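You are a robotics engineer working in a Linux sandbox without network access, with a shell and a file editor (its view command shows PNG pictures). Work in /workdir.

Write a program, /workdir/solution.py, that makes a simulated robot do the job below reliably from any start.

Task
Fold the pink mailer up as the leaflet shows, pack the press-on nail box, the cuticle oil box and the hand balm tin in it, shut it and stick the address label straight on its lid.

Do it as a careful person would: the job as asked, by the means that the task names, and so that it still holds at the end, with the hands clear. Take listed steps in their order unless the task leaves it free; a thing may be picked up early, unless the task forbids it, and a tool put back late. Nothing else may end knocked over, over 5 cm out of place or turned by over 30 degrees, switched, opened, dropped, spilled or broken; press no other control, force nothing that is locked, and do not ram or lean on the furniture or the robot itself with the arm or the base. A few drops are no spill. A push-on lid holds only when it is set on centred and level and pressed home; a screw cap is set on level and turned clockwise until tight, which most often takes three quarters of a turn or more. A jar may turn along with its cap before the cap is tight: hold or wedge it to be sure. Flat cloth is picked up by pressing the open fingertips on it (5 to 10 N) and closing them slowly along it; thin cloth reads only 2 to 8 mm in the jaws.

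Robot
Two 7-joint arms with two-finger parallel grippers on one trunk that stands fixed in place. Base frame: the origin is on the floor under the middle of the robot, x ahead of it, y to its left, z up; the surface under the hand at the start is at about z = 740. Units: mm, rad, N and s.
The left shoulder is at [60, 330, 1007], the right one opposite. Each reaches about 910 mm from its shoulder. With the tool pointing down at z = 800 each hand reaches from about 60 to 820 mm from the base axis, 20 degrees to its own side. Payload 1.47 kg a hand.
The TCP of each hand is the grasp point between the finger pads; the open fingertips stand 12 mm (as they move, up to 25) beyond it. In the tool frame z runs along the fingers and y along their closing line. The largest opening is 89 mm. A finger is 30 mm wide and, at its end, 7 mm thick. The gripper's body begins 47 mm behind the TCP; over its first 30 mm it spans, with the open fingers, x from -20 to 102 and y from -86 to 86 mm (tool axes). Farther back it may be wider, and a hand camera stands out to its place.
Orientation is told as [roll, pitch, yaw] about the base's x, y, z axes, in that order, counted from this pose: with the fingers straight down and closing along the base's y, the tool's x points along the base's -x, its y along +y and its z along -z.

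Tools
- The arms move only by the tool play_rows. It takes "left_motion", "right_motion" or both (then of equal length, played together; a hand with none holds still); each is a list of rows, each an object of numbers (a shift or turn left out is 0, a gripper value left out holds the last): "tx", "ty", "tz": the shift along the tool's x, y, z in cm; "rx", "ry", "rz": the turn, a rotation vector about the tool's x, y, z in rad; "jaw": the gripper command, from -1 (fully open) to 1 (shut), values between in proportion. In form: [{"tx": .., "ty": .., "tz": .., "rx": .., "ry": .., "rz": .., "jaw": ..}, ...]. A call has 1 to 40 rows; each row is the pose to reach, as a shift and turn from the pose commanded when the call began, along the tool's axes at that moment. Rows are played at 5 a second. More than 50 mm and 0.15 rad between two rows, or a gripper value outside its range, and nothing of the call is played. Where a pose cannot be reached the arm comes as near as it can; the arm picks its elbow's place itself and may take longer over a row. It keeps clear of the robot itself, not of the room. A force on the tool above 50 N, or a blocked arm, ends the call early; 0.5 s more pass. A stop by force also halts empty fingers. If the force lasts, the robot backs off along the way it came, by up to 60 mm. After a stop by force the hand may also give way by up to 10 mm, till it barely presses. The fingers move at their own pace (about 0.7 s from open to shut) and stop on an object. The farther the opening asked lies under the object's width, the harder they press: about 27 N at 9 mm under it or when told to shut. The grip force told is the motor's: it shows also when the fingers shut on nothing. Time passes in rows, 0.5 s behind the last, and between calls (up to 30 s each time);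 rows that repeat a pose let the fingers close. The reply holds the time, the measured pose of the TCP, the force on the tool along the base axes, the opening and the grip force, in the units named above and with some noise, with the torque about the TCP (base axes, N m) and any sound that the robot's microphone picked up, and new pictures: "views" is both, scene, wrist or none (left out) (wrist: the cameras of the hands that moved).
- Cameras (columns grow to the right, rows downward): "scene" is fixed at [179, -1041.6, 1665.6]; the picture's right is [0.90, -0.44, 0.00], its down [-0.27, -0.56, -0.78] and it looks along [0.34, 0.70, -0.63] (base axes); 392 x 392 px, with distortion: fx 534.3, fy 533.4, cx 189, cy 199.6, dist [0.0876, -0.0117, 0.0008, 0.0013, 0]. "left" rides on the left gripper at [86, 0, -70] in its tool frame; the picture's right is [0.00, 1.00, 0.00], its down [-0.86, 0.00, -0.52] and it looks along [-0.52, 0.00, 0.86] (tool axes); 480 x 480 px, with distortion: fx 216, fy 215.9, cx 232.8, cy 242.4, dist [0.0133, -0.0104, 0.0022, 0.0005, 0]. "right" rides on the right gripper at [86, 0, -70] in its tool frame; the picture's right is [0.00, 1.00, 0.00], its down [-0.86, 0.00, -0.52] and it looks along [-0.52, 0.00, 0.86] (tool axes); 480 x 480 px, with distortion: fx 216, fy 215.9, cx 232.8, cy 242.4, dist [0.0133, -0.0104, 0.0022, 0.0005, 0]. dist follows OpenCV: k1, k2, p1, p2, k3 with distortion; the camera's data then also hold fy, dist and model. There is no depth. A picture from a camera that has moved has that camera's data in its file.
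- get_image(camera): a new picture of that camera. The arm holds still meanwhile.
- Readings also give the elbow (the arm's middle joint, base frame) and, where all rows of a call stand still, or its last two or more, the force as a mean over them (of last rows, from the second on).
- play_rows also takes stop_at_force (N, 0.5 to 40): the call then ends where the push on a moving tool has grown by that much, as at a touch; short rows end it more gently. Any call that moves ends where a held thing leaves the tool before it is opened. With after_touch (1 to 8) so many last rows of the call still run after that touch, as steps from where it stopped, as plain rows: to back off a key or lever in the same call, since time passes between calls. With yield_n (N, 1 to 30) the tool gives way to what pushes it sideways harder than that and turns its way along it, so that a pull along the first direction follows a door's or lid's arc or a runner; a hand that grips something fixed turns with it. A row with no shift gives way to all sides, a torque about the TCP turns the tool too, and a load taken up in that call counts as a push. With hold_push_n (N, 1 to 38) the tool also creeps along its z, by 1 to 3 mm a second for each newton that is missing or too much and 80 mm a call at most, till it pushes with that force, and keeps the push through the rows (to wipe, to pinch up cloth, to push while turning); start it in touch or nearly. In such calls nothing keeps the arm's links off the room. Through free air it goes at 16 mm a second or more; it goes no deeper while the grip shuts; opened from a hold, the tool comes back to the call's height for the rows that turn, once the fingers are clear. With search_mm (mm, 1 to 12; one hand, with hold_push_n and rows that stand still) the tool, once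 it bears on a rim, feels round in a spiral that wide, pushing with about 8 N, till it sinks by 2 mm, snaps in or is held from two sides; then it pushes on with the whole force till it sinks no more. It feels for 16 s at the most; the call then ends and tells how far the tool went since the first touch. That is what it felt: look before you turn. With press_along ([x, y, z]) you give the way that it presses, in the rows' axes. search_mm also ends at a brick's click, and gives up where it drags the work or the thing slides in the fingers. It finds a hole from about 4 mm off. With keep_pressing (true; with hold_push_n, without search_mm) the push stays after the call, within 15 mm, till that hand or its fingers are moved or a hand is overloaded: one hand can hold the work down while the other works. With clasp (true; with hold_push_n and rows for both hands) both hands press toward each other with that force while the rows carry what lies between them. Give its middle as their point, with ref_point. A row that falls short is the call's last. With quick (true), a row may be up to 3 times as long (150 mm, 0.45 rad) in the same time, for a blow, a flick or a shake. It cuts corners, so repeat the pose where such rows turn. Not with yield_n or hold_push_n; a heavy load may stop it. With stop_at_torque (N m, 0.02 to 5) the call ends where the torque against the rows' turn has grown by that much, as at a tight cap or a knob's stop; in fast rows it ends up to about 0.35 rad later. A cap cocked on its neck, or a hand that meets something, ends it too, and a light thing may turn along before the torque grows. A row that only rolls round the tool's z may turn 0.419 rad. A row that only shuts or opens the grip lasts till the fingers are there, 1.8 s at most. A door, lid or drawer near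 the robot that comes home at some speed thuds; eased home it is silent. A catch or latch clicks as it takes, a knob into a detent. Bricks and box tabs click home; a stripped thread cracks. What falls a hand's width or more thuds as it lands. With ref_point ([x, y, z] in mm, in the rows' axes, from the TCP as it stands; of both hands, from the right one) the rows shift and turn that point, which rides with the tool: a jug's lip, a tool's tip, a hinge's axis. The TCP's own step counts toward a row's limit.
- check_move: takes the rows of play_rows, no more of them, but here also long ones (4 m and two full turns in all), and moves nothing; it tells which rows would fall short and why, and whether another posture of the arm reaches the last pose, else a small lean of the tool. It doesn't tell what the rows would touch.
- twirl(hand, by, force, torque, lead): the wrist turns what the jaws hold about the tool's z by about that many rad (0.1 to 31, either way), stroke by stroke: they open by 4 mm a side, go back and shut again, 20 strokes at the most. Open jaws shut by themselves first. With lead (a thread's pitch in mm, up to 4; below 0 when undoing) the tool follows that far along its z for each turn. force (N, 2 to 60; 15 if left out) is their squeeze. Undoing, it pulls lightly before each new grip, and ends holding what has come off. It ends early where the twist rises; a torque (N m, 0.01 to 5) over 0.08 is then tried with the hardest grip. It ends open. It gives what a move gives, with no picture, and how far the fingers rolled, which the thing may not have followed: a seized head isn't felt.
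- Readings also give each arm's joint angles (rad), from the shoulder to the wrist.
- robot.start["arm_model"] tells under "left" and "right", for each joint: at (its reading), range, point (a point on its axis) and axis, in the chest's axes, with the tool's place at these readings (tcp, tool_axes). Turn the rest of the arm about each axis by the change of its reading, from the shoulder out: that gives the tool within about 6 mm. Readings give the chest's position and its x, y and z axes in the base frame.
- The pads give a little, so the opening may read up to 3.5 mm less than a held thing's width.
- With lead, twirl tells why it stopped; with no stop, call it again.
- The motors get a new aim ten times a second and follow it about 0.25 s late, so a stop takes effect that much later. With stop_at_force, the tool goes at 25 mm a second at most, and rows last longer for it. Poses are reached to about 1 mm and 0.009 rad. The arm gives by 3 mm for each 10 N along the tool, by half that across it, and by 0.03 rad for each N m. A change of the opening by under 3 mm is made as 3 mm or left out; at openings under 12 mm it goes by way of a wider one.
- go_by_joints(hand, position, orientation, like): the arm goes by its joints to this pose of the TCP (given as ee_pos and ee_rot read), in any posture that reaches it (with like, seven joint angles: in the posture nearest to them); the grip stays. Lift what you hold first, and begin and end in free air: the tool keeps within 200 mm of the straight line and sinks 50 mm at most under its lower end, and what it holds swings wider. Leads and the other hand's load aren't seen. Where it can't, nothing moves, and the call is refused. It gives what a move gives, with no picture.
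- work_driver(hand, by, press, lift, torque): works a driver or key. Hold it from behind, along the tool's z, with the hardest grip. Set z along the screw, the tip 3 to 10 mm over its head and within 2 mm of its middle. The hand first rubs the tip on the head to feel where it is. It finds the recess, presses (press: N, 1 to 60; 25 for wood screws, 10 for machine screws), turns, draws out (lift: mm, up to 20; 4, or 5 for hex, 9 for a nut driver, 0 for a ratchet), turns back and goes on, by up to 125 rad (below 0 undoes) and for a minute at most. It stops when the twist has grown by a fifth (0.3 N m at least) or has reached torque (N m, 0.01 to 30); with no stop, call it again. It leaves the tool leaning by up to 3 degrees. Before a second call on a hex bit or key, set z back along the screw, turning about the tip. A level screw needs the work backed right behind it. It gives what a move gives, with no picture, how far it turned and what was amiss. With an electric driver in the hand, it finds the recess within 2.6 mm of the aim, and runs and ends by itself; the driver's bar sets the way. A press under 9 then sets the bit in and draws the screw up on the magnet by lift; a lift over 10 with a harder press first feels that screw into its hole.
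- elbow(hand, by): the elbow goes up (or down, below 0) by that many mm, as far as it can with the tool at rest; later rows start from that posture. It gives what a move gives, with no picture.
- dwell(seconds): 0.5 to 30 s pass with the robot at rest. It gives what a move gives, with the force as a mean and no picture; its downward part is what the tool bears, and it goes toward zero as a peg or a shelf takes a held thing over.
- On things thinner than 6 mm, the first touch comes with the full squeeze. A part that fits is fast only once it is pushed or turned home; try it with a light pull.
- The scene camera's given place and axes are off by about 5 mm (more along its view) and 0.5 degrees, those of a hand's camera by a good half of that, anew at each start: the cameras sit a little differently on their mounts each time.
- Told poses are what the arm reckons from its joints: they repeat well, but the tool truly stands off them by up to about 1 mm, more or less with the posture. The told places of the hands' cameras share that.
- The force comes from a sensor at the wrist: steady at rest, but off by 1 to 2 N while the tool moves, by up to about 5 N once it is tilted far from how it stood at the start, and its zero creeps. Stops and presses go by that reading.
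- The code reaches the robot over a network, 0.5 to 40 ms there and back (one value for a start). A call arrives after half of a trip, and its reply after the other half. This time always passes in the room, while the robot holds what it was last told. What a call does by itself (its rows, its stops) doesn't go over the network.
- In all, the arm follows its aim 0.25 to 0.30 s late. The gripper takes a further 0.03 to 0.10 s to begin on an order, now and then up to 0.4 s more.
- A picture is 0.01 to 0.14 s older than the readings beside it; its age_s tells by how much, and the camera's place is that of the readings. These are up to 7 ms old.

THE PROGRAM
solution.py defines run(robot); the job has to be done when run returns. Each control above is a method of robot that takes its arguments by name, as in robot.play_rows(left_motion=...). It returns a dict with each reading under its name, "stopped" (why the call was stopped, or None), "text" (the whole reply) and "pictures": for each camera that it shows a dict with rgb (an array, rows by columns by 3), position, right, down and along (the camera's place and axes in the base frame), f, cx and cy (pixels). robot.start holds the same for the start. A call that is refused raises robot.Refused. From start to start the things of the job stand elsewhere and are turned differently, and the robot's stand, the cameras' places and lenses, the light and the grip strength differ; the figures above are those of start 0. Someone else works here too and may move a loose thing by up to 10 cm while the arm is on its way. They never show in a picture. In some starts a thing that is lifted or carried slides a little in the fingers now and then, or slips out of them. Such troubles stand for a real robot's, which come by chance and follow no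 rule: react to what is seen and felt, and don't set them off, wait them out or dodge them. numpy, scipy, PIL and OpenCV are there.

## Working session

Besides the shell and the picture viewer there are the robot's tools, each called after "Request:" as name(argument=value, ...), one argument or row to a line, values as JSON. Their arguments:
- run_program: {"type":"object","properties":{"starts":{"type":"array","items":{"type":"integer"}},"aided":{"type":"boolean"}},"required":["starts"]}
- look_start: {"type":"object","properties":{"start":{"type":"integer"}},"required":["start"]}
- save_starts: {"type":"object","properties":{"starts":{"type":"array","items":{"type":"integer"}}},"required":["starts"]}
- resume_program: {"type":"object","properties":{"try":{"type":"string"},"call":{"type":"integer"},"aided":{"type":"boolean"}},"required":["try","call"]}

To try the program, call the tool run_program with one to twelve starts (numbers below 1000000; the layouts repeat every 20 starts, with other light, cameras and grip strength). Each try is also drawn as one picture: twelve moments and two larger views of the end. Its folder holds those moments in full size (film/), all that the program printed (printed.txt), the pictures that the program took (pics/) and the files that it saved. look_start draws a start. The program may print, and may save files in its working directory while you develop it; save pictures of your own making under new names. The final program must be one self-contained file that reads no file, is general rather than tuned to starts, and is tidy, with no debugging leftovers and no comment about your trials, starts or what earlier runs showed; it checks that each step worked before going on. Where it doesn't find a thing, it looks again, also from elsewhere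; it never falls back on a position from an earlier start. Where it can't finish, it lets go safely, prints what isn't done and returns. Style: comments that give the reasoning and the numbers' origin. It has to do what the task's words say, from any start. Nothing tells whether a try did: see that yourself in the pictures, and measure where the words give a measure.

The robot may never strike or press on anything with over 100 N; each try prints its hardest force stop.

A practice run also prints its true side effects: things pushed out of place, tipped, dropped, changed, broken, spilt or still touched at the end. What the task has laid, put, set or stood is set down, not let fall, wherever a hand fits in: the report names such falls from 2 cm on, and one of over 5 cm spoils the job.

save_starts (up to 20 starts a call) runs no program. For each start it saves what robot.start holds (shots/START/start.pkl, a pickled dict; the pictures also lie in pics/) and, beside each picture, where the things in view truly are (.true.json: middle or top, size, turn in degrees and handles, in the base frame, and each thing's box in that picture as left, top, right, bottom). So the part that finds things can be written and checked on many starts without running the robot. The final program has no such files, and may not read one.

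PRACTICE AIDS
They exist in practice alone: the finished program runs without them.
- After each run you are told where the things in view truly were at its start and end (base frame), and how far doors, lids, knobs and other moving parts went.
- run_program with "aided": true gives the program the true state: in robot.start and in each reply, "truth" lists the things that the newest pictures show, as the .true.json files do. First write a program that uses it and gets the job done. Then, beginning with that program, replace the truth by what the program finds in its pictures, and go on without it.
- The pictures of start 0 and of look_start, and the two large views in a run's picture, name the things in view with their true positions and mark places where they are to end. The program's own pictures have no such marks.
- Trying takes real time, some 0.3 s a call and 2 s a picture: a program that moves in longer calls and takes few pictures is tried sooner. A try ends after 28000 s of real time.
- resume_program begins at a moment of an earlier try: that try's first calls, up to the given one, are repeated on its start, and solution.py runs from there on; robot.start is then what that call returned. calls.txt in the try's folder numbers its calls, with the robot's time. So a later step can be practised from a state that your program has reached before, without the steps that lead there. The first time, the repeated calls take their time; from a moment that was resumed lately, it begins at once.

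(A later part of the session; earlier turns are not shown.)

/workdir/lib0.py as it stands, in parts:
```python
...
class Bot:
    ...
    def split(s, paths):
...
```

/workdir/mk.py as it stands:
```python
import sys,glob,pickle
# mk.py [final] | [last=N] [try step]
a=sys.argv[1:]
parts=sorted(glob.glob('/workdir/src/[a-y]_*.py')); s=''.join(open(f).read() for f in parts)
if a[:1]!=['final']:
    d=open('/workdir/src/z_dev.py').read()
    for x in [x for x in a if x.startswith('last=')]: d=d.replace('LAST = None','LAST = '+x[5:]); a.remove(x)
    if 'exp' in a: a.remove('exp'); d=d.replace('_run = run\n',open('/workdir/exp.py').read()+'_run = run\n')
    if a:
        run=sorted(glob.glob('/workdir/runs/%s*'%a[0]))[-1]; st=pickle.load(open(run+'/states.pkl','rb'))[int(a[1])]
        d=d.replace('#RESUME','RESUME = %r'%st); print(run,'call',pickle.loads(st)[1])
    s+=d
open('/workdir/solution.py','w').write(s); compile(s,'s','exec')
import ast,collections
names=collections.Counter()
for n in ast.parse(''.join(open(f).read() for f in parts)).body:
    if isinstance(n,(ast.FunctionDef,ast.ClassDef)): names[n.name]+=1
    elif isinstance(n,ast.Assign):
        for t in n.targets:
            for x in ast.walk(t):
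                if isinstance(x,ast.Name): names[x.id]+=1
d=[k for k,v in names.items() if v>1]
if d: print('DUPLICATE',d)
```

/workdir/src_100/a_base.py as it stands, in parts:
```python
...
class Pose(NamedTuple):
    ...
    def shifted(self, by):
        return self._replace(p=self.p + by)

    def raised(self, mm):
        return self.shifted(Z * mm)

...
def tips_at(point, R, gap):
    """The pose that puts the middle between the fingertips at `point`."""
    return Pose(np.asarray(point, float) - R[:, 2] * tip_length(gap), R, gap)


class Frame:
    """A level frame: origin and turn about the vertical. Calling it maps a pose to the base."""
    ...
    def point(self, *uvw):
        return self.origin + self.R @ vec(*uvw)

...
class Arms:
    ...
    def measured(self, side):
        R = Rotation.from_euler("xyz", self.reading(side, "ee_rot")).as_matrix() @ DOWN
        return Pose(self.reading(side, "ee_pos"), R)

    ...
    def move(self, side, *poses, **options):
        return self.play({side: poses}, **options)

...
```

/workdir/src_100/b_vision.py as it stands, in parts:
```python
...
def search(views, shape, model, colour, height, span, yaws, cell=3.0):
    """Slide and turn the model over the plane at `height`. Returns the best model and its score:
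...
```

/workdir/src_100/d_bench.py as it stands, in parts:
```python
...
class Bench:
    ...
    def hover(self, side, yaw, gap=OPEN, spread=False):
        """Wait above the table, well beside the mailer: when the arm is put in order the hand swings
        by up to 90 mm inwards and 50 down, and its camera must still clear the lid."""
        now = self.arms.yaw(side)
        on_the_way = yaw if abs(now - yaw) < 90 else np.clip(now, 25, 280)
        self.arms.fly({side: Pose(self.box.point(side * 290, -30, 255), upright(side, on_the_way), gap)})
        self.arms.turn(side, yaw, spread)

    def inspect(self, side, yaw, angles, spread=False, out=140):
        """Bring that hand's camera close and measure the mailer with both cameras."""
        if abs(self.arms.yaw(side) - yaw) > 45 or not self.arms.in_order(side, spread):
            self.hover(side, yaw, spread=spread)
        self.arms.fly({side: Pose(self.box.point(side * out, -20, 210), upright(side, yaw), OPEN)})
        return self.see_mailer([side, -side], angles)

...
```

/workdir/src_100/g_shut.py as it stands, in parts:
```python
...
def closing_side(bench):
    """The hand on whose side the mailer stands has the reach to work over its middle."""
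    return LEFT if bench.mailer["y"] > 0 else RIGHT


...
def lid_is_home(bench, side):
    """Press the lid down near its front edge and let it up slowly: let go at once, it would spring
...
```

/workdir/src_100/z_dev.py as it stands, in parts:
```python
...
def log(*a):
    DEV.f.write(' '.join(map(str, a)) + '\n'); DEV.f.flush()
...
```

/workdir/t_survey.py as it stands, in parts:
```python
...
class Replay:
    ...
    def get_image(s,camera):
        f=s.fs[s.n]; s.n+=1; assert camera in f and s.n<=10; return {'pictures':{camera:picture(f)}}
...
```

```bash
cd /workdir; python3 mk.py; cat src/d_bench.py
```

```text
# ---------------------------------------------------------------- the bench

# The wrist's yaw, and how far ahead of, beside and above the blank's middle the hands look from.
SURVEY = [(25, 40, 150, 270), (110, 0, 175, 200), (190, -40, 150, 270), (270, 0, 150, 170), (280, 40, 110, 280)]


class Bench:
    """What is known of the table and the things on it, and the looking that keeps it up to date."""

    def __init__(self, robot):
        self.robot, self.arms = robot, Arms(robot)
        self.cameras = {side: Camera() for side in NAME}
        # Until the blank has been seen: the middle of the room that both hands reach.
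        self.mailer = {**FLAT, "x": 520.0, "y": 0.0, "z": 740.0, "yaw": -90.0}
        self.edge, self.things, self.holder = None, {}, None

    @property
    def box(self):
        return frame_of(self.mailer)

    def locked(self, side):
        return self.mailer["inner", side] > 90

    def look(self, *sides):
        return [View(self.robot.get_image(camera=NAME[side])["pictures"][NAME[side]], self.cameras[side])
                for side in sides]

    def survey(self):
        """Find the blank, the table's edge and the other things, and calibrate both cameras.
        Seen with the wrist turned four ways and from two heights, the blank's known outline tells
        each camera's error from the blank's own place and from the height of the table."""
        def coarsely(views):
            model, score = search(views, mailer_shape, self.mailer, PINK, self.mailer["z"], 320,
                                  range(-150, -29, 4), cell=4)
            self.mailer = model if score > 0.6 else self.mailer

        coarsely([View(self.robot.start["pictures"][NAME[side]], self.cameras[side]) for side in NAME])
        missing = ["flat mailer"]
        for extra in (0, 30, 60):
            pairs, x, y = [], min(self.mailer["x"], 520), np.clip(self.mailer["y"], -120, 120)
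            for yaw, ahead, aside, height in SURVEY:
                place = vec(x + ahead, y, self.mailer["z"] + height + extra)
                self.arms.fly({s: Pose(place - s * aside * Y, upright(s, yaw), 60) for s in NAME})
                for side in NAME:
                    self.arms.turn(side, yaw)
                pairs.append(self.look(LEFT, RIGHT))
            views = []
            for camera, its_views in zip(self.cameras.values(), zip(*pairs)):
                camera.balance(its_views)
                views += [View(view.picture, camera) for view in its_views]
            coarsely(views)
            model, agreeing = fit(views, mailer_shape, self.mailer, dict(x=10, y=10, z=1, yaw=5), PINK,
                                  [camera.mount for camera in self.cameras.values()])
            if agreeing > 600:                           # a third of the blank's outline
                self.mailer, self.edge = model, table_edge(views, model)
                # The search covers all that the right hand reaches for the label, the left for the goods.
                for block, u in ((LABEL, 320), *((good, -280) for good in GOODS)):
                    x, y, z = self.box.point(u, 50, FEEDER.height * (block is LABEL))
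                    self.things[block] = dict(x=x, y=y, z=z, yaw=-90.0)
                missing = [block.name for block in self.things if not self.find(block, views, 300)]
                if not missing:
                    return
        raise Trouble(f"not found: {', '.join(missing)}")

    def find(self, block, views, span):
        """Look for a thing up to `span` from where it was last seen, and tell if it is there."""
        model = self.things[block]
        yaws = [0] if block.round else range(-180, 0, 10)
        model, _ = search(views, block.shape, model, block.colour, model["z"] + block.height, span, yaws)
        model, agreeing = fit(views, block.shape, model, dict(x=10, y=10, yaw=10), block.colour, spacing=4)
        found = agreeing > 0.3 * block.length and likeness(views, block.shape(model), block.colour) > 0.6
        if found:
            self.things[block] = model
        return found

    def see_mailer(self, sides, angles=None):
        """Measure the mailer's place and the named creases (name: how far off it may be)."""
        views, model = self.look(*sides), self.mailer
        for attempt in range(3):
            model, agreeing = fit(views, mailer_shape, model, {"x": 5, "y": 5, "yaw": 3, **(angles or {})}, PINK)
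            # The silhouette must match the pink patch, and about a wall's length of outline agree.
            if likeness(views, mailer_shape(model), PINK) > 0.85 and agreeing > 150:
                self.mailer = model
                return views
            # It isn't where it was left: search around, and then once more with new pictures.
            views = self.look(*sides) if attempt else views
            model = self.shoved(views[0])
        raise Trouble("the mailer does not look as it should")

    def shoved(self, view):
        """The mailer's likeliest place if it has been pushed, by somewhat over 10 cm at the most."""
        yaws = self.mailer["yaw"] + np.arange(-44, 45, 4)
        return search([view], mailer_shape, self.mailer, PINK, self.mailer["z"], 130, yaws)[0]

    def see_afresh(self):
        """Measure the mailer without relying on where it was, or on how its walls and lid stood."""
        views = self.look(LEFT, RIGHT)
        for again in range(2):
            for side in NAME:
                if self.mailer["top", side]:
                    self.choose(views, [side_wall(side, LOCKED), side_wall(side, SPRUNG)])
            loose = ["lid"] if self.locked(LEFT) else ["front", "back", "lid"]
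            self.try_angles(views, loose * 2)
            self.choose(views, [self.mailer, *map(self.shoved, views)])
        self.see_mailer([LEFT, RIGHT], dict.fromkeys(loose, 10))

    def choose(self, views, changes):
        """Make the one of these changes to the mailer's model that the pictures agree with best."""
        self.mailer = max(({**self.mailer, **change} for change in changes),
                          key=lambda model: likeness(views, mailer_shape(model), PINK))

    def try_angles(self, views, names):
        """Find these creases' angles to 10 degrees, one after the other, wherever they stand."""
        for name in names:
            self.choose(views, [{name: float(deg)} for deg in range(90, -11, -10)])

    def clear_hands(self):
        """Set down what is carried, let go of everything and wait beside the mailer."""
        arms, carrier = self.arms, self.arms.carrying
        arms.carrying = self.holder = None
        with suppress(Trouble, self.robot.Refused):
            if carrier:
                arms.move(carrier, arms.at[carrier].raised(self.mailer["z"] - arms.at[carrier].p[2]), stop_at_force=3)
        for side in NAME:
            with suppress(Trouble, self.robot.Refused):
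                if arms.at[side].p[2] < self.mailer["z"] + 190:
                    arms.grip(side, min(arms.gap(side) + 22, OPEN), rows=4)
                    arms.move(side, arms.at[side].backed(70))
                self.hover(side, 270)

    def hover(self, side, yaw, gap=OPEN, spread=False):
        """Wait above the table, well beside the mailer: when the arm is put in order the hand swings
        by up to 90 mm inwards and 50 down, and its camera must still clear the lid."""
        now = self.arms.yaw(side)
        on_the_way = yaw if abs(now - yaw) < 90 else np.clip(now, 25, 280)
        self.arms.fly({side: Pose(self.box.point(side * 290, -30, 255), upright(side, on_the_way), gap)})
        self.arms.turn(side, yaw, spread)

    def inspect(self, side, yaw, angles, spread=False, out=140):
        """Bring that hand's camera close and measure the mailer with both cameras."""
        if abs(self.arms.yaw(side) - yaw) > 45 or not self.arms.in_order(side, spread):
            self.hover(side, yaw, spread=spread)
        self.arms.fly({side: Pose(self.box.point(side * out, -20, 210), upright(side, yaw), OPEN)})
        return self.see_mailer([side, -side], angles)

    def roomiest(self, body, xs, wish, tall=(), low=()):
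        """Where to put the mailer, square to the robot. The rectangles (u0, u1, v0, v1) of its `body`
        must keep off everything on the way there; of the room for the hands, `low` must be clear of
        everything and `tall` of the feeder. A nudge does the goods no harm, so they count less; with
        room to spare, the place nearest to `wish` wins."""
        places = np.stack(np.meshgrid(xs, np.arange(-220, 221, 5.0)), -1).reshape(-1, 2)
        cost = 0.003 * ((places - wish) ** 2).sum(1)
        now, label = self.box, frame_of(self.things[LABEL])
        feeder = dict(zip("xyz", label.point(0, FEEDER_BEHIND, -FEEDER.height)), yaw=label.yaw)
        for block, model in {**self.things, FEEDER: feeder}.items():
            points, depths = block.border(model)[:, :2], []
            for t in (0.25, 0.5, 0.75, 1):
                offsets = points - (now.origin[:2] * (1 - t) + places * t)[:, None]
                u, v = (offsets @ rot(Z, now.yaw * (1 - t) - 90 * t)[:2, :2]).T
                room = [] if t < 1 else [*low] if block in GOODS else [*low, *tall]
                depths += [np.min([u - u0, u1 - u, v - v0, v1 - v], 0).max(0) for u0, u1, v0, v1 in body + room]
            cost += (0.1 if block in GOODS else 1.0) * np.maximum(np.max(depths, 0) + 15, 0) ** 2
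        return Frame((*places[cost.argmin()], self.mailer["z"]), -90)

    def slide(self, side, goal):
        """Slide the mailer to `goal` with the hand that grips it, 1 mm up so that it doesn't bind."""
        pose = goal(self.box.local(self.arms.at[side]))
        self.arms.move(side, self.arms.at[side].raised(1), pose.raised(1), pose, step=20)
        self.mailer.update(x=goal.origin[0], y=goal.origin[1], yaw=goal.yaw)


def table_edge(views, blank):
    """The x of the table's front edge: where, before the blank, the dull floor turns to strongly
    coloured wood. Edges down on the floor shift from view to view, so only this one adds up."""
    centre, half, cell, rise = (blank["x"] - 170, blank["y"]), 100, 2.0, 0
    for view in views:
        wood, colour, pink = (view.on_plane(image, centre, blank["z"], half, cell)
                              for image in (view.mask(WOOD), np.abs(view.chroma), view.mask(PINK)))
        step = (colour[3:] - colour[:-3]) / np.maximum(colour[3:], 30)
        rise += ((step > 0.25) & (wood[3:] > 0.9) & (colour[:-3] > 0) & (pink[:-3] < 0.5)).sum(1) * cell
    best = rise.argmax()
    near = np.abs(np.arange(len(rise)) - best) < 5
    if rise[best] < max(500, 1.5 * rise[~near].max()):
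        raise Trouble("the table's edge was not found")
    return float(centre[0] + (np.average(np.flatnonzero(near), weights=rise[near]) + 1.5 - half) * cell)
```

Request:
run_program(
  starts=[183],
  aided=true,
)

```text
start 183: the program ran to its end; ended at 565 s after 299 calls; force stops 0; side effects: none; picture: runs/102_start183/film.png
truly, at the start (base frame, mm): pink mailer middle [553.0, 10.0, 741.0], turned -81.0 degrees; press-on nail box middle [516.0, 360.0, 748.0], turned -118.0 degrees; pink mailer inside top [557.0, 11.0, 743.0], turned -81.0 degrees; cuticle oil box middle [615.0, 373.0, 750.0], turned -75.0 degrees; hand balm tin middle [713.0, 283.0, 749.0], turned -83.0 degrees; address label middle [553.0, -314.0, 815.0], turned -61.0 degrees; pink mailer left inner wall middle [523.0, 201.0, 741.0], turned to 0.0 degrees (shut 90.0, open 0.0); pink mailer left wall top middle [528.0, 169.0, 741.0], turned to 0.0 degrees (shut 90.0, open 0.0); pink mailer left outer wall middle [533.0, 137.0, 741.0], turned to -0.0 degrees (shut 90.0, open 0.0); pink mailer front wall middle [466.0, -3.0, 741.0], turned to 0.0 degrees (shut 90.0, open 0.0); pink mailer right front ear middle [486.0, -123.0, 741.0], turned to -0.0 degrees (shut 90.0, open 0.0); pink mailer left front ear middle [448.0, 116.0, 741.0], turned to -0.0 degrees (shut 90.0, open 0.0); pink mailer left back ear middle [620.0, 144.0, 741.0], turned to 0.0 degrees (shut 90.0, open 0.0); pink mailer right outer wall middle [573.0, -116.0, 741.0], turned to -0.0 degrees (shut 90.0, open 0.0); pink mailer right wall top middle [578.0, -148.0, 741.0], turned to 0.0 degrees (shut 90.0, open 0.0); pink mailer left lid wing middle [710.0, 145.0, 741.0], turned to 0.0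 degrees (shut 90.0, open 0.0)
truly, at the end (base frame, mm): pink mailer middle [447.0, -39.0, 741.0], turned -90.0 degrees; address label middle [449.0, -59.0, 800.0], turned -90.0 degrees; pink mailer right wall top middle [447.0, -134.0, 801.0], turned to 87.7 degrees (shut 90.0, open 0.0); pink mailer left wall top middle [446.0, 56.0, 801.0], turned to 84.6 degrees (shut 90.0, open 0.0); label feeder middle [598.0, -290.0, 777.0], turned -61.0 degrees; pink mailer right outer wall middle [447.0, -137.0, 771.0], turned to 89.5 degrees (shut 90.0, open 0.0); pink mailer left outer wall middle [446.0, 60.0, 771.0], turned to 89.6 degrees (shut 90.0, open 0.0); pink mailer right inner wall middle [447.0, -130.0, 772.0], turned to 91.6 degrees (shut 90.0, open 0.0); pink mailer left inner wall middle [446.0, 53.0, 772.0], turned to 94.7 degrees (shut 90.0, open 0.0); pink mailer left lid wing middle [447.0, 48.0, 776.0], turned to 90.9 degrees (shut 90.0, open 0.0); pink mailer lid middle [447.0, -39.0, 798.0], turned to 91.5 degrees (shut 90.0, open 0.0); pink mailer front wall middle [387.0, -39.0, 771.0], turned to 89.4 degrees (shut 90.0, open 0.0); pink mailer tuck flap middle [390.0, -39.0, 770.0], turned to 88.1 degrees (shut 90.0, open 0.0); pink mailer back wall middle [505.0, -39.0, 771.0], turned to 90.8 degrees (shut 90.0, open 0.0)
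truly, parts that move: pink mailer left inner wall turns from 90 (shut) to 0 (open) degrees: 0 at the start, 0 to 100.6 on the way, 94.7 at the end; pink mailer left wall top turns from 90 (shut) to 0 (open) degrees: 0 at the start, 0 to 98.2 on the way, 84.6 at the end; pink mailer left outer wall turns from 90 (shut) to 0 (open) degrees: -0 at the start, -2 to 90.4 on the way, 89.6 at the end; pink mailer front wall turns from 90 (shut) to 0 (open) degrees: 0 at the start, -23 to 92.3 on the way, 89.4 at the end; pink mailer right front ear turns from 90 (shut) to 0 (open) degrees: -0 at the start, -0 to 93.1 on the way, 89.5 at the end; pink mailer left front ear turns from 90 (shut) to 0 (open) degrees: -0 at the start, -0 to 90.1 on the way, 89.5 at the end; pink mailer left back ear turns from 90 (shut) to 0 (open) degrees: 0 at the start, -0.2 to 90.1 on the way, 89.5 at the end; pink mailer right outer wall turns from 90 (shut) to 0 (open) degrees: -0 at the start, -0 to 90.5 on the way, 89.5 at the end
END
```

```bash
cd /workdir; python3 - <<'E'
import re
t=open('runs/102_start183/log.txt').read()
seg=t.split('==== STEP 10')[1]
out=[]
for l in seg.split('\n'):
    if l.startswith('#'): out.append('\n'+l[:90])
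    elif l.startswith('      T'):
        m=re.search(r' L=([\d.]+)',l); f=re.search(r' TF=([\d.]+)',l); out.append(' | L=%s TF=%s'%(m and m.group(1), f and f.group(1)))
    elif l.startswith('      l'):
        out.append(' '+' '.join(re.findall(r'[lr] \[[^\]]*\] F\[[^\]]*\]',l)))
    elif l.startswith('===='): out.append('\n'+l)
print(''.join(out))
E
```

```text
#254 carry_out:1740/shut_lid:1567/hover:771/fly:246 t=475.2  l7   l [415 254 994] F[0 1 0] r [ 532 -190  928] F[0 2 0] | L=None TF=73.8
#255 carry_out:1740/shut_lid:1568/inspect:778/fly:246 t=477.2  r7   l [415 253 995] F[0 1 0] r [ 427 -178  950] F[ 0  0 -1] | L=None TF=73.8
#256 picture right
#257 picture left
#258 carry_out:1740/shut_lid:1575 t=478.5  r2   l [416 253 995] F[0 1 0] r [ 426 -178 1000] F[ 0  0 -1] | L=None TF=73.8
#259 carry_out:1740/shut_lid:1576/fly:246 t=480.4  r5   l [415 253 995] F[0 1 0] r [504 -47 978] F[-1  1 -1] | L=None TF=73.8
#260 carry_out:1740/shut_lid:1578 t=487.0  r24   l [416 253 995] F[0 0 0] r [432 -45 836] F[0 1 4] | L=62.8 TF=115.7
#261 carry_out:1740/shut_lid:1579 t=490.2  r11 stop_at_force=15  l [416 253 995] F[0 0 0] r [414 -46 820] F[ 0 -1  4] | L=89.0 TF=90.6
#262 carry_out:1740/shut_lid:1584 t=491.5  r3   l [416 253 995] F[0 0 0] r [414 -46 833] F[ 0  0 -1] | L=89.0 TF=90.6
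#263 carry_out:1740/shut_lid:1586/lid_is_home:1552 t=493.6  r8   l [416 253 995] F[0 0 0] r [415 -46 839] F[0 0 0] | L=89.0 TF=90.6
#264 carry_out:1740/shut_lid:1586/lid_is_home:1554/press:292 t=495.4  r6 hold_push_n=8 kee l [415 253 995] F[0 0 0] r [416 -46 823] F[-3 -3  9] | L=91.4 TF=88.2
#265 carry_out:1740/shut_lid:1586/lid_is_home:1555 t=497.6  r8   l [416 253 995] F[0 0 0] r [415 -47 831] F[ 0  0 -1] | L=89.9 TF=89.7
#266 carry_out:1740/shut_lid:1586/lid_is_home:1556 t=498.7  r1 stop_at_force=1.5 !! stoppe l [416 253 995] F[0 0 0] r [415 -46 825] F[ 0  0 -1] | L=90.4 TF=89.2
#267 carry_out:1740/shut_lid:1586/lid_is_home:1560 t=500.0  r4   l [416 253 995] F[0 0 0] r [416 -46 831] F[ 0  0 -1] | L=90.4 TF=89.2
#268 carry_out:1740/shut_lid:1586/lid_is_home:1561 t=500.9  r2   l [416 253 995] F[0 0 0] r [414 -46 890] F[ 0  0 -1] | L=90.4 TF=89.2
==== STEP 11 lay the label on call 268
#269 carry_out:1740/lay_label:1665/hover:771/fly:246 t=502.9  r7   l [416 253 995] F[0 1 0] r [ 420 -327  996] F[ 0 -1 -1] | L=None TF=None
#270 carry_out:1740/lay_label:1666/inspect:778/fly:246 t=505.0  l4   l [430 104 950] F[0 0 0] r [ 421 -326  996] F[ 0  0 -1] | L=90.4 TF=89.2
#271 picture left
#272 picture right
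#273 carry_out:1740/lay_label:1667/peel_label:1634/fly:246 t=509.0  r16   l [430 104 950] F[0 0 0] r [ 545 -319  962] F[0 0 0] | L=90.4 TF=89.2
#274 picture right
#275 carry_out:1740/lay_label:1667/peel_label:1639/fly:246 t=511.1  r7   l [430 104 950] F[0 1 0] r [ 547 -372  904] F[0 2 0] | L=90.4 TF=89.2
#276 picture right
#277 carry_out:1740/lay_label:1667/peel_label:1646 t=512.8  r5   l [430 104 950] F[0 1 0] r [ 561 -415  868] F[-1  3  0] | L=90.4 TF=89.2
#278 carry_out:1740/lay_label:1667/peel_label:1647 t=516.9  r3 stop_at_force=8  l [430 104 950] F[0 1 0] r [ 552 -380  818] F[0 3 0] | L=90.4 TF=89.2
#279 carry_out:1740/lay_label:1667/peel_label:1650/grip:223 t=518.9  r5   l [430 104 950] F[0 1 0] r [ 552 -380  818] F[-1  4  0] | L=90.4 TF=89.2
#280 carry_out:1740/lay_label:1667/peel_label:1655 t=526.6  r36   l [430 104 950] F[0 1 0] r [ 540 -359  886] F[0 2 0] | L=90.4 TF=89.2
#281 carry_out:1740/lay_label:1667/peel_label:1657 t=527.5  r1   l [430 104 950] F[0 1 0] r [ 540 -358  926] F[0 1 0] | L=90.4 TF=89.2
#282 picture left
#283 carry_out:1740/lay_label:1670/fly:246 t=530.3  r7l7   l [443 -25 973] F[0 1 0] r [ 410 -113  880] F[0 2 0] | L=90.4 TF=89.2
#284 picture left
#285 carry_out:1740/lay_label:1685 t=531.5  r3l3   l [443 -15 896] F[0 0 0] r [ 411 -106  844] F[0 1 0] | L=90.4 TF=89.2
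#286 carry_out:1740/lay_label:1686 t=534.9  r14   l [443 -15 896] F[0 0 0] r [ 411 -103  831] F[1 1 0] | L=90.2 TF=89.4
#287 carry_out:1740/lay_label:1687 t=535.8  l2   l [444 -15 831] F[0 1 0] r [ 411 -103  831] F[0 1 0] | L=90.2 TF=89.4
#288 carry_out:1740/lay_label:1688/press:292 t=537.5  l6 hold_push_n=10 keep_pressing=True l [444 -15 828] F[-2  2 10] r [ 412 -103  831] F[3 0 0] | L=91.5 TF=88.0
#289 carry_out:1740/lay_label:1690/grip:223 t=538.9  r4   l [444 -16 828] F[-2  2 10] r [ 411 -103  831] F[0 1 0] | L=91.5 TF=88.0
#290 carry_out:1740/lay_label:1692 t=540.4  r5   l [444 -16 828] F[-2  2 10] r [ 401 -129  852] F[0 1 0] | L=91.5 TF=88.0
#291 carry_out:1740/lay_label:1693 t=541.7  r4   l [444 -16 828] F[-2  2 10] r [ 389 -158  997] F[0 2 0] | L=91.5 TF=88.0
#292 carry_out:1740/lay_label:1694 t=544.0  l8   l [444 -14 834] F[0 0 0] r [ 389 -158  997] F[0 1 0] | L=91.5 TF=88.1
==== STEP 12 press the label down call 292
#293 carry_out:1740/rub_label:1705/fly:246 t=544.7  l1   l [443 -16 838] F[0 0 0] r [ 389 -158  997] F[0 1 0] | L=91.5 TF=88.1
#294 carry_out:1740/rub_label:1707 t=550.7  l27   l [443 -79 837] F[0 0 0] r [ 390 -158  997] F[0 1 0] | L=91.5 TF=88.0
#295 carry_out:1740/rub_label:1707 t=556.8  l28   l [443 -79 837] F[0 0 0] r [ 390 -158  997] F[0 1 0] | L=91.5 TF=88.1
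#296 carry_out:1740/rub_label:1708 t=558.9  l4   l [443 -27 973] F[0 0 0] r [ 390 -158  997] F[1 1 0] | L=91.5 TF=88.1
#297 picture left
#298 clear_hands:764/hover:771/fly:246 t=561.8  l7   l [416 252 996] F[0 0 1] r [ 390 -158  997] F[0 1 0] | L=91.5 TF=88.1
#299 clear_hands:764/hover:771/fly:246 t=565.0  r13   l [416 252 996] F[0 0 0] r [ 418 -327  997] F[ 0 -1  0] | L=None TF=None
```

```bash
cd /workdir; python3 mk.py 102_start183 12; cat > lid.py <<'E'
import re,sys,glob
t=open(sorted(glob.glob('runs/%s*'%sys.argv[1]))[-1]+'/log.txt').read()
seg=t[t.index('==== STEP '+sys.argv[2]):]
out=[]
for l in seg.split('\n'):
    if l.startswith('#'): out.append('\n'+re.sub(r'carry_out:\d+/','',l)[:70])
    elif l.startswith('      T'):
        m=re.search(r' L=([\d.]+)',l); f=re.search(r' TF=([\d.]+)',l); c=re.search(r'\(.*\)',l); out.append(' | L=%s TF=%s %s'%(m and m.group(1), f and f.group(1), c and c.group(0)))
    elif l.startswith('      l'):
        out.append(' '+' '.join(re.findall(r'[lr] \[[^\]]*\] F\[[^\]]*\]',l)))
    elif l.startswith(('====','NOTE','TROUBLE')): out.append('\n'+l)
print(''.join(out))
E
```

```text
/workdir/runs/102_start183 call 292
```

Request:
resume_program(
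  try="100_start183",
  call=292,
  aided=true,
)

```text
start 183: the program ran to its end; ended at 568 s after 7 calls; force stops 0; side effects: none; picture: runs/103_start183/film.png
truly, at the start (base frame, mm): pink mailer middle [553.0, 10.0, 741.0], turned -81.0 degrees; press-on nail box middle [516.0, 360.0, 748.0], turned -118.0 degrees; pink mailer inside top [557.0, 11.0, 743.0], turned -81.0 degrees; cuticle oil box middle [615.0, 373.0, 750.0], turned -75.0 degrees; hand balm tin middle [713.0, 283.0, 749.0], turned -83.0 degrees; address label middle [553.0, -314.0, 815.0], turned -61.0 degrees; pink mailer left inner wall middle [523.0, 201.0, 741.0], turned to 0.0 degrees (shut 90.0, open 0.0); pink mailer left wall top middle [528.0, 169.0, 741.0], turned to 0.0 degrees (shut 90.0, open 0.0); pink mailer left outer wall middle [533.0, 137.0, 741.0], turned to -0.0 degrees (shut 90.0, open 0.0); pink mailer front wall middle [466.0, -3.0, 741.0], turned to 0.0 degrees (shut 90.0, open 0.0); pink mailer right front ear middle [486.0, -123.0, 741.0], turned to -0.0 degrees (shut 90.0, open 0.0); pink mailer left front ear middle [448.0, 116.0, 741.0], turned to -0.0 degrees (shut 90.0, open 0.0); pink mailer left back ear middle [620.0, 144.0, 741.0], turned to 0.0 degrees (shut 90.0, open 0.0); pink mailer right outer wall middle [573.0, -116.0, 741.0], turned to -0.0 degrees (shut 90.0, open 0.0); pink mailer right wall top middle [578.0, -148.0, 741.0], turned to 0.0 degrees (shut 90.0, open 0.0); pink mailer left lid wing middle [710.0, 145.0, 741.0], turned to 0.0 degrees (shut 90.0, open 0.0)
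truly, at the end (base frame, mm): pink mailer middle [447.0, -39.0, 741.0], turned -91.0 degrees; address label middle [448.0, -59.0, 800.0], turned -92.0 degrees; pink mailer right wall top middle [446.0, -134.0, 801.0], turned to 87.0 degrees (shut 90.0, open 0.0); pink mailer left wall top middle [448.0, 56.0, 801.0], turned to 86.4 degrees (shut 90.0, open 0.0); label feeder middle [598.0, -290.0, 777.0], turned -61.0 degrees; pink mailer right outer wall middle [446.0, -138.0, 771.0], turned to 89.5 degrees (shut 90.0, open 0.0); pink mailer left outer wall middle [448.0, 60.0, 771.0], turned to 89.5 degrees (shut 90.0, open 0.0); pink mailer right inner wall middle [446.0, -130.0, 772.0], turned to 92.2 degrees (shut 90.0, open 0.0); pink mailer left inner wall middle [448.0, 52.0, 772.0], turned to 92.9 degrees (shut 90.0, open 0.0); pink mailer left lid wing middle [448.0, 48.0, 776.0], turned to 91.3 degrees (shut 90.0, open 0.0); pink mailer right lid wing middle [447.0, -121.0, 777.0], turned to 103.2 degrees (shut 90.0, open 0.0); pink mailer lid middle [448.0, -39.0, 798.0], turned to 91.5 degrees (shut 90.0, open 0.0); pink mailer front wall middle [388.0, -38.0, 771.0], turned to 89.4 degrees (shut 90.0, open 0.0); pink mailer tuck flap middle [391.0, -38.0, 770.0], turned to 88.1 degrees (shut 90.0, open 0.0); pink mailer back wall middle [506.0, -40.0, 771.0], turned to 90.8 degrees (shut 90.0, open 0.0)
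truly, parts that move: pink mailer left inner wall turns from 90 (shut) to 0 (open) degrees: 0 at the start, 0 to 92.9 on the way, 92.9 at the end; pink mailer left wall top turns from 90 (shut) to 0 (open) degrees: 0 at the start, 0 to 86.4 on the way, 86.4 at the end; pink mailer left outer wall turns from 90 (shut) to 0 (open) degrees: -0 at the start, -0 to 89.5 on the way, 89.5 at the end; pink mailer front wall turns from 90 (shut) to 0 (open) degrees: 0 at the start, 0 to 89.4 on the way, 89.4 at the end; pink mailer right front ear turns from 90 (shut) to 0 (open) degrees: -0 at the start, -0 to -0 on the way, -0 at the end; pink mailer left front ear turns from 90 (shut) to 0 (open) degrees: -0 at the start, -0 to -0 on the way, -0 at the end; pink mailer left back ear turns from 90 (shut) to 0 (open) degrees: 0 at the start, 0 to 0 on the way, 0 at the end; pink mailer right outer wall turns from 90 (shut) to 0 (open) degrees: -0 at the start, -0 to 89.5 on the way, 89.5 at the end
END
```

```bash
cd /workdir; python3 lid.py 103 12
```

```text
==== STEP 12 press the label down call 292
#293 rub_label:1705/fly:246 t=548.2  l1   l [443 -15 838] F[0 0 0] r [ 386 -158  996] F[0 1 0] | L=91.5 TF=88.0 None
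#294 rub_label:1707 t=554.2  l27   l [442 -79 837] F[0 0 0] r [ 386 -158  996] F[1 1 0] | L=91.5 TF=88.1 None
#295 rub_label:1707 t=560.3  l28   l [442 -79 837] F[0 0 0] r [ 386 -158  996] F[1 1 0] | L=91.5 TF=88.1 None
#296 rub_label:1708 t=561.8  l4   l [443 -25 974] F[0 0 0] r [ 386 -158  996] F[0 1 0] | L=91.5 TF=88.1 None
#297 picture left
#298 clear_hands:764/hover:771/fly:246 t=564.7  l7   l [424 254 995] F[0 0 0] r [ 386 -158  996] F[0 1 0] | L=91.5 TF=88.1 (447 -39 741 -91 0)
#299 clear_hands:764/hover:771/fly:246 t=567.8  r13   l [424 254 994] F[0 0 0] r [ 414 -326  995] F[ 0  0 -1] | L=91.5 TF=88.1 (447 -39 741 -91 0)
```

```bash
cd /workdir; cat > solution.py <<'E'
def run(robot):
    def show(r):
        print(r.get("time"), r.get("left_ee_pos"), [(t["name"], t.get("now"), t.get("centre")) for t in r.get("truth", []) if t["name"] in ("pink mailer lid", "address label", "pink mailer")])
    show(robot.start)
    show(robot.get_image(camera="left"))
    show(robot.dwell(seconds=5))
    show(robot.get_image(camera="left"))
E
```

```text
(no output)
```

Request:
resume_program(
  try="100_start183",
  call=295,
  aided=true,
)

```text
start 183: the program ran to its end; ended at 566 s after 3 calls; force stops 0; side effects: none; picture: runs/104_start183/film.png
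truly, at the start (base frame, mm): pink mailer middle [553.0, 10.0, 741.0], turned -81.0 degrees; press-on nail box middle [516.0, 360.0, 748.0], turned -118.0 degrees; pink mailer inside top [557.0, 11.0, 743.0], turned -81.0 degrees; cuticle oil box middle [615.0, 373.0, 750.0], turned -75.0 degrees; hand balm tin middle [713.0, 283.0, 749.0], turned -83.0 degrees; address label middle [553.0, -314.0, 815.0], turned -61.0 degrees; pink mailer left inner wall middle [523.0, 201.0, 741.0], turned to 0.0 degrees (shut 90.0, open 0.0); pink mailer left wall top middle [528.0, 169.0, 741.0], turned to 0.0 degrees (shut 90.0, open 0.0); pink mailer left outer wall middle [533.0, 137.0, 741.0], turned to -0.0 degrees (shut 90.0, open 0.0); pink mailer front wall middle [466.0, -3.0, 741.0], turned to 0.0 degrees (shut 90.0, open 0.0); pink mailer right front ear middle [486.0, -123.0, 741.0], turned to -0.0 degrees (shut 90.0, open 0.0); pink mailer left front ear middle [448.0, 116.0, 741.0], turned to -0.0 degrees (shut 90.0, open 0.0); pink mailer left back ear middle [620.0, 144.0, 741.0], turned to 0.0 degrees (shut 90.0, open 0.0); pink mailer right outer wall middle [573.0, -116.0, 741.0], turned to -0.0 degrees (shut 90.0, open 0.0); pink mailer right wall top middle [578.0, -148.0, 741.0], turned to 0.0 degrees (shut 90.0, open 0.0); pink mailer left lid wing middle [710.0, 145.0, 741.0], turned to 0.0 degrees (shut 90.0, open 0.0)
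truly, at the end (base frame, mm): address label middle [447.0, -58.0, 805.0], turned -92.0 degrees; pink mailer lid middle [447.0, -38.0, 803.0], turned to 86.8 degrees (shut 90.0, open 0.0); pink mailer right wall top middle [445.0, -133.0, 801.0], turned to 87.0 degrees (shut 90.0, open 0.0); pink mailer right lid wing middle [444.0, -120.0, 782.0], turned to 103.2 degrees (shut 90.0, open 0.0); pink mailer right inner wall middle [445.0, -129.0, 772.0], turned to 92.2 degrees (shut 90.0, open 0.0); pink mailer right outer wall middle [445.0, -137.0, 771.0], turned to 89.5 degrees (shut 90.0, open 0.0); pink mailer tuck flap middle [390.0, -37.0, 779.0], turned to 92.7 degrees (shut 90.0, open 0.0); pink mailer front wall middle [387.0, -37.0, 771.0], turned to 89.4 degrees (shut 90.0, open 0.0); pink mailer back wall middle [505.0, -39.0, 771.0], turned to 90.8 degrees (shut 90.0, open 0.0); label feeder middle [598.0, -290.0, 777.0], turned -61.0 degrees
truly, parts that move: pink mailer left inner wall turns from 90 (shut) to 0 (open) degrees: 0 at the start, 0 to 92.9 on the way, 92.9 at the end; pink mailer left wall top turns from 90 (shut) to 0 (open) degrees: 0 at the start, 0 to 86.4 on the way, 86.4 at the end; pink mailer left outer wall turns from 90 (shut) to 0 (open) degrees: -0 at the start, -0 to 89.5 on the way, 89.5 at the end; pink mailer front wall turns from 90 (shut) to 0 (open) degrees: 0 at the start, 0 to 89.4 on the way, 89.4 at the end; pink mailer right front ear turns from 90 (shut) to 0 (open) degrees: -0 at the start, -0 to -0 on the way, -0 at the end; pink mailer left front ear turns from 90 (shut) to 0 (open) degrees: -0 at the start, -0 to -0 on the way, -0 at the end; pink mailer left back ear turns from 90 (shut) to 0 (open) degrees: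 0 at the start, 0 to 0 on the way, 0 at the end; pink mailer right outer wall turns from 90 (shut) to 0 (open) degrees: -0 at the start, -0 to 89.5 on the way, 89.5 at the end
560.3 [441.9, -78.6, 837.1] [('address label', None, [447.0, -58.0, 805.0]), ('pink mailer lid', 86.8, [447.0, -38.0, 803.0])]
None None [('address label', None, [447.0, -58.0, 805.0]), ('pink mailer lid', 86.8, [447.0, -38.0, 803.0])]
565.8 [441.9, -78.8, 837.2] [('address label', None, [447.0, -58.0, 805.0]), ('pink mailer lid', 86.8, [447.0, -38.0, 803.0])]
None None [('address label', None, [447.0, -58.0, 805.0]), ('pink mailer lid', 86.8, [447.0, -38.0, 803.0])]
```

```bash
cd /workdir; cat > exp.py <<'E'
def L():
    DEV.get_image(camera="left")
    return DEV.fresh.get('pink mailer lid', {}).get('now')
def experiment(bench):
    arms = bench.arms
    arms.at = {s: arms.measured(s) for s in NAME}
    lid = Frame(bench.box.point(*ON_LID), bench.box.yaw)
    rng = np.random.default_rng(1)
    res = [L()]
    for i in range(8):
        u, v = rng.uniform(-3, 3, 2)
        over = lid(dab(-THIRD + u, 12)).shifted(lid.way(0, v, 0))
        arms.move(LEFT, over)
        arms.move(LEFT, over.raised(-20), stop_at_force=4)
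        z = arms.measured(LEFT).p[2]
        a = L()
        arms.move(LEFT, arms.at[LEFT].raised(9), step=1.5)
        res.append((round(z, 1), a, L()))
    print('touch4', res)
    arms.move(LEFT, lid(tips_at((-30, 0, 150), aim(-Z, -X), 60)))
    side = closing_side(bench)
    bench.hover(-side, 270)
    bench.inspect(side, 270, {})
    res = []
    for i in range(6):
        bench.mailer['x'] += rng.uniform(-1, 1)
        res.append((lid_is_home(bench, side), L(), DEV.truth['pink mailer lid']['now']))
    print('home', res)
STEPS[12] = ('x', experiment)
E
python3 mk.py exp 102_start183 12
```

```text
/workdir/runs/102_start183 call 292
```

Request:
resume_program(
  try="100_start183",
  call=295,
  aided=true,
)

```text
start 183: the program ran to its end; ended at 662 s after 93 calls; force stops 0; side effects: none; picture: runs/105_start183/film.png
truly, at the start (base frame, mm): pink mailer middle [553.0, 10.0, 741.0], turned -81.0 degrees; press-on nail box middle [516.0, 360.0, 748.0], turned -118.0 degrees; pink mailer inside top [557.0, 11.0, 743.0], turned -81.0 degrees; cuticle oil box middle [615.0, 373.0, 750.0], turned -75.0 degrees; hand balm tin middle [713.0, 283.0, 749.0], turned -83.0 degrees; address label middle [553.0, -314.0, 815.0], turned -61.0 degrees; pink mailer left inner wall middle [523.0, 201.0, 741.0], turned to 0.0 degrees (shut 90.0, open 0.0); pink mailer left wall top middle [528.0, 169.0, 741.0], turned to 0.0 degrees (shut 90.0, open 0.0); pink mailer left outer wall middle [533.0, 137.0, 741.0], turned to -0.0 degrees (shut 90.0, open 0.0); pink mailer front wall middle [466.0, -3.0, 741.0], turned to 0.0 degrees (shut 90.0, open 0.0); pink mailer right front ear middle [486.0, -123.0, 741.0], turned to -0.0 degrees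 (shut 90.0, open 0.0); pink mailer left front ear middle [448.0, 116.0, 741.0], turned to -0.0 degrees (shut 90.0, open 0.0); pink mailer left back ear middle [620.0, 144.0, 741.0], turned to 0.0 degrees (shut 90.0, open 0.0); pink mailer right outer wall middle [573.0, -116.0, 741.0], turned to -0.0 degrees (shut 90.0, open 0.0); pink mailer right wall top middle [578.0, -148.0, 741.0], turned to 0.0 degrees (shut 90.0, open 0.0); pink mailer left lid wing middle [710.0, 145.0, 741.0], turned to 0.0 degrees (shut 90.0, open 0.0)
truly, at the end (base frame, mm): address label middle [454.0, -59.0, 800.0], turned -93.0 degrees; pink mailer left wall top middle [455.0, 56.0, 801.0], turned to 86.4 degrees (shut 90.0, open 0.0); pink mailer right wall top middle [451.0, -134.0, 801.0], turned to 87.0 degrees (shut 90.0, open 0.0); label feeder middle [598.0, -290.0, 777.0], turned -61.0 degrees; pink mailer left outer wall middle [455.0, 59.0, 771.0], turned to 89.5 degrees (shut 90.0, open 0.0); pink mailer right outer wall middle [451.0, -138.0, 771.0], turned to 89.5 degrees (shut 90.0, open 0.0); pink mailer left lid wing middle [455.0, 47.0, 776.0], turned to 91.3 degrees (shut 90.0, open 0.0); pink mailer left inner wall middle [455.0, 52.0, 772.0], turned to 92.9 degrees (shut 90.0, open 0.0); pink mailer right inner wall middle [451.0, -131.0, 772.0], turned to 92.2 degrees (shut 90.0, open 0.0); pink mailer right lid wing middle [452.0, -121.0, 777.0], turned to 103.2 degrees (shut 90.0, open 0.0); pink mailer lid middle [454.0, -39.0, 798.0], turned to 91.5 degrees (shut 90.0, open 0.0); pink mailer front wall middle [394.0, -38.0, 771.0], turned to 89.4 degrees (shut 90.0, open 0.0); pink mailer back wall middle [512.0, -40.0, 771.0], turned to 90.8 degrees (shut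 90.0, open 0.0)
truly, parts that move: pink mailer left inner wall turns from 90 (shut) to 0 (open) degrees: 0 at the start, 0 to 92.9 on the way, 92.9 at the end; pink mailer left wall top turns from 90 (shut) to 0 (open) degrees: 0 at the start, 0 to 86.4 on the way, 86.4 at the end; pink mailer left outer wall turns from 90 (shut) to 0 (open) degrees: -0 at the start, -0 to 89.5 on the way, 89.5 at the end; pink mailer front wall turns from 90 (shut) to 0 (open) degrees: 0 at the start, 0 to 89.4 on the way, 89.4 at the end; pink mailer right front ear turns from 90 (shut) to 0 (open) degrees: -0 at the start, -0 to -0 on the way, -0 at the end; pink mailer left front ear turns from 90 (shut) to 0 (open) degrees: -0 at the start, -0 to -0 on the way, -0 at the end; pink mailer left back ear turns from 90 (shut) to 0 (open) degrees: 0 at the start, 0 to 0 on the way, 0 at the end; pink mailer right outer wall turns from 90 (shut) to 0 (open) degrees: -0 at the start, -0 to 89.5 on the way, 89.5 at the end
touch4 [86.8, (np.float64(827.3), 91.5, 91.5), (np.float64(827.4), 91.5, 91.5), (np.float64(827.5), 91.5, 91.5), (np.float64(827.7), 91.5, 91.5), (np.float64(827.1), 91.5, 91.5), (np.float64(827.6), 91.5, 91.5), (np.float64(827.2), 91.5, 91.5), (np.float64(827.1), 91.5, 91.5)]
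home [(np.True_, 91.5, 91.5), (np.True_, 91.5, 91.5), (np.True_, 91.4, 91.4), (np.True_, 91.5, 91.5), (np.True_, 91.5, 91.5), (np.True_, 91.5, 91.5)]
END
```

```bash
cd /workdir; grep -n "TRAY_HEIGHT =" src/*.py; python3 - <<'E'
exec(open('/workdir/sub_helpers.py').read())
import os
os.chdir('/workdir')
import inspect
print(open('/workdir/sub_helpers.py').read())
E
```

```text
src/f_pack.py:10:TRAY_HEIGHT = 62.0
def sub(f,a,b,n=1):
    f='/workdir/src/'+f if '/' not in f else f
    s=open(f).read(); assert s.count(a)>=1,(f,a); assert n==0 or s.count(a)==n,(f,a,s.count(a)); open(f,'w').write(s.replace(a,b))
def cut(f,a,b,new):
    """replace from the start of a up to (not including) b"""
    f='/workdir/src/'+f; s=open(f).read(); i=s.index(a); j=s.index(b,i+1) if b else len(s); open(f,'w').write(s[:i]+new+s[j:])
```

```bash
cd /workdir; cat src/f_pack.py
```

```text
# ---------------------------------------------------------------- packing
# The goods end side by side from u = -73 to 66, 10 mm clear of where the lid's wings come down. For
# each: u and v where it is lowered, and the hand's turn, which keeps it off the walls and the lid.

PLACES = {NAILS: (-34, 2, 0), OIL: (25, 4, 0), TIN: (41, 0, 55)}
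LEANING = rot(Y, -8) @ DOWN                      # leans the hand away from the standing lid
TIP_HEIGHT = 5.0                                 # fingertips above a thing's underside
TRAY_HEIGHT = 62.0
IN_TRAY, BY_TRAY = np.mgrid[-88:89, -56:57], np.mgrid[-175:-100, -70:130]     # u and v, by the mm
PICKING_U = -260.0                               # from here outwards the hand may turn any way


def leave_tray(bench):
    """Let go of the right wall, and keep that hand's camera on the tray."""
    bench.arms.grip(RIGHT, 30, rows=4)
    bench.arms.move(RIGHT, bench.arms.at[RIGHT].raised(85))
    bench.holder = None
    bench.inspect(RIGHT, 270, {"back": 2, "lid": 4}, out=235)


def place_tray(bench):
    """Slide the tray to where it stays, with room for the left hand to pick and for the right hand
    to lie level with the label."""
    take_side(bench, RIGHT)
    bench.slide(RIGHT, bench.roomiest([(-100, 100, -60, 60)], tray_xs(bench), (450, -60),
                                      tall=[(0, 400, -70, 20), (0, 190, -100, 90)], low=[(-270, 100, -130, 130)]))
    leave_tray(bench)


def grasp(bench, good):
    """The grasp across the thing, of the possible turns the one that keeps the fingers clearest of
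    its neighbours and the camera off the lid, and otherwise needs the least turning later."""
    model, box = bench.things[good], bench.box
    others = np.vstack([block.border(there) for block, there in bench.things.items() if block is not good])

    def pose(yaw):
        return tips_at(frame_of(model).point(0, 0, TIP_HEIGHT), rot(Z, yaw) @ LEANING, good.width)

    def cost(yaw):
        p, R, _ = pose(yaw)
        beside = np.abs((others - p) @ R)[:, :2] - (15, good.width / 2 + 20)
        u, v, _ = box.R.T @ (p + R @ vec(86, 0, -70) - box.origin)
        to_lid = np.hypot(max(abs(u) - 135, 0), v - 61)
        return yaw + 100 * max(5 - beside.max(1).min(), 0) + 100 * max(45 - to_lid, 0)

    yaws = np.arange(30, 330, 10) if good.round else np.arange((model["yaw"] - 25) % 180 + 25, 330, 180)
    return pose(min(yaws, key=cost))


def locate(bench, good):
    """Find the thing again from straight above. If it has been moved, look wider from higher up."""
    for height, span in ((110, 40), (260, 200), (330, 350)):
        above = grasp(bench, good).raised(height).opened(min(good.width + 30, OPEN))
        bench.arms.fly({LEFT: bench.arms.eased(LEFT, above)})
        before = frame_of(bench.things[good]).origin
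        if bench.find(good, bench.look(LEFT), span):
            return height == 110 and np.linalg.norm(frame_of(bench.things[good]).origin - before) < 15
    raise Trouble(f"the {good.name} was not found")


def pick(bench, good):
    """Take the thing off the table, and tell if that worked."""
    arms = bench.arms
    if not locate(bench, good):
        return False
    pose = grasp(bench, good).opened(good.width + 14)
    arms.fly({LEFT: pose.raised(good.height + 8)})
    if not arms.move(LEFT, pose, stop_at_force=5):
        # 4 mm under its width is about the lightest grip that these jaws have.
        if abs(arms.grip(LEFT, good.width - 4) - good.width) < 3.6:
            return True
        arms.grip(LEFT, good.width + 14)
    arms.move(LEFT, arms.at[LEFT].raised(60))
    return False


def put_in(bench, good):
    """Carry the thing low over the table and round the lid, lift it over the side wall and set it
    down by touch."""
    arms = bench.arms
    u, v, turn = PLACES[good]

    def at(u, v, w, turn=turn):
        R = rot(Z, 90 + turn) @ LEANING
        return bench.box(tips_at((u, v, w + TIP_HEIGHT), R, good.width)).opened(None)

    arms.carrying = LEFT
    lifted = arms.at[LEFT].raised(30)
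    arms.move(LEFT, lifted, lifted.shifted(bench.box.way(min(PICKING_U - bench.box.local(lifted).p[0], 0), 0, 0)))
    arms.fly({LEFT: at(PICKING_U, -10, 30, max(turn, 30))})
    bench.see_mailer([RIGHT])
    over = TRAY_HEIGHT + 20
    arms.move(LEFT, at(-175, -5, over), at(u, v - 4, over), at(u, v, 35))
    if arms.reading(LEFT, "finger_force") < 4:
        raise Slipped()
    arms.move(LEFT, at(u, v, -2), stop_at_force=3)
    arms.carrying = None
    arms.grip(LEFT, good.width + 6, rows=4)
    arms.move(LEFT, arms.at[LEFT].shifted(bench.box.way(0, -5, 85)))


def close_up(bench):
    """Push the two boxes together to the left: the fingers' room between them is needed for the tin."""
    def at(u, w):
        return bench.box(against(vec(u - MID, 0, w), X, aim((0.3, 0.14, -1), -Y)))

    start, end = PLACES[OIL][0] + OIL.width / 2 + 6, NAILS.width + OIL.width - 73
    bench.arms.move(LEFT, *[at(start, 90)] * 3, at(start, 60))
    # A box that has slipped into the tray may lie in the fingers' way.
    if not bench.arms.move(LEFT, at(start, 10), stop_at_force=4):
        bench.arms.move(LEFT, at(end, 10), at(end + 5, 10), step=5)
    bench.arms.move(LEFT, bench.arms.at[LEFT].raised(90))


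def patch(bench, good, view, colour, area):
    """The points (u, v) of that area which show the thing's colour, or None if they are too few to be
    the thing. Print and glare take over half of it."""
    points = np.c_[area.reshape(2, -1).T, np.full(area[0].size, CARD + good.height)]
    shown = sample(view.mask(colour), view.project(points @ bench.box.R.T + bench.box.origin)[None])[0] > 0.5
    if shown.sum() < good.length * good.width / 8:
        return None
    bench.things[good].update(zip("xy", bench.box.point(*points[shown].mean(0))))
    return points[shown, :2]


def leftmost(points):
    """How far a patch reaches towards the left wall, stray points aside."""
    return np.percentile(points[:, 0], 2)


def shove_clear(bench, good, points):
    """Beside the wall and under the lid's wing the hand has no room round a thing that has slipped or
    been pushed there. So the tray's wall is lined up with it and shoves it out to the picking side."""
    bench.hover(LEFT, 25)
    take_side(bench, RIGHT)
    home, v = bench.box, points[:, 1].mean()
    for u in (0, -130):
        bench.slide(RIGHT, Frame(home.point(u, np.clip(v, 0, 60), 0), home.yaw))
    bench.slide(RIGHT, home)
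    leave_tray(bench)
    bench.things[good].update(zip("xy", home.point(PICKING_U, v, 0)))


def draw_in(bench, points):
    """A thing that has slipped into the tray may lie against the left wall, where the lid's wing would
    stand on it. No finger fits behind it, so it is drawn inwards under the fingertips, while the other
    hand keeps the tray from coming along."""
    arms, (u, v) = bench.arms, points.mean(0)
    bench.hover(LEFT, 25, 0)
    take_side(bench, RIGHT)
    over = bench.box(tips_at((max(u, -68), np.clip(v, -25, 25), 60), aim(-Z, -Y), 0))
    arms.move(LEFT, over.raised(60), over)
    if arms.move(LEFT, over.raised(-48), stop_at_force=2):
        arms.move(LEFT, arms.at[LEFT].shifted(bench.box.way(-66 - leftmost(points), 0, 0)), step=4, hold_push_n=3)
    arms.move(LEFT, arms.at[LEFT].raised(90))
    leave_tray(bench)


def pack(bench, good):
    """One attempt at packing a thing that lies free on the table."""
    arms = bench.arms
    bench.hover(LEFT, 25)
    try:
        if pick(bench, good):
            put_in(bench, good)
    except Slipped:
        # It lies somewhere back along the way. The tray and its side are looked at in any case.
        arms.carrying = None
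        u, v, _ = bench.box.local(arms.at[LEFT]).p
        bench.things[good].update(zip("xy", bench.box.point(min(u, PICKING_U), v, 0)))
        arms.move(LEFT, arms.at[LEFT].raised(90))


def pack_goods(bench):
    angles = {"back": 2, "lid": 4}
    view = bench.inspect(LEFT, 25, angles)[0]
    for good in GOODS:
        # In the tray glare pales a colour; on the table pale yellow would pass for the wood.
        pale = good.colour._replace(saturation=good.colour.saturation / 2)
        for attempt in range(9):
            inside, beside = patch(bench, good, view, pale, IN_TRAY), patch(bench, good, view, good.colour, BY_TRAY)
            if inside is None:
                if good is TIN and not attempt:
                    close_up(bench)
                if beside is not None:
                    shove_clear(bench, good, beside)
                pack(bench, good)
            elif leftmost(inside) < -80:                 # the wing comes down at u = -86
                draw_in(bench, inside)
            else:
                break
            view = bench.inspect(LEFT, 25, angles)[0]
        if inside is None:
            raise Trouble(f"the {good.name} could not be packed")
```

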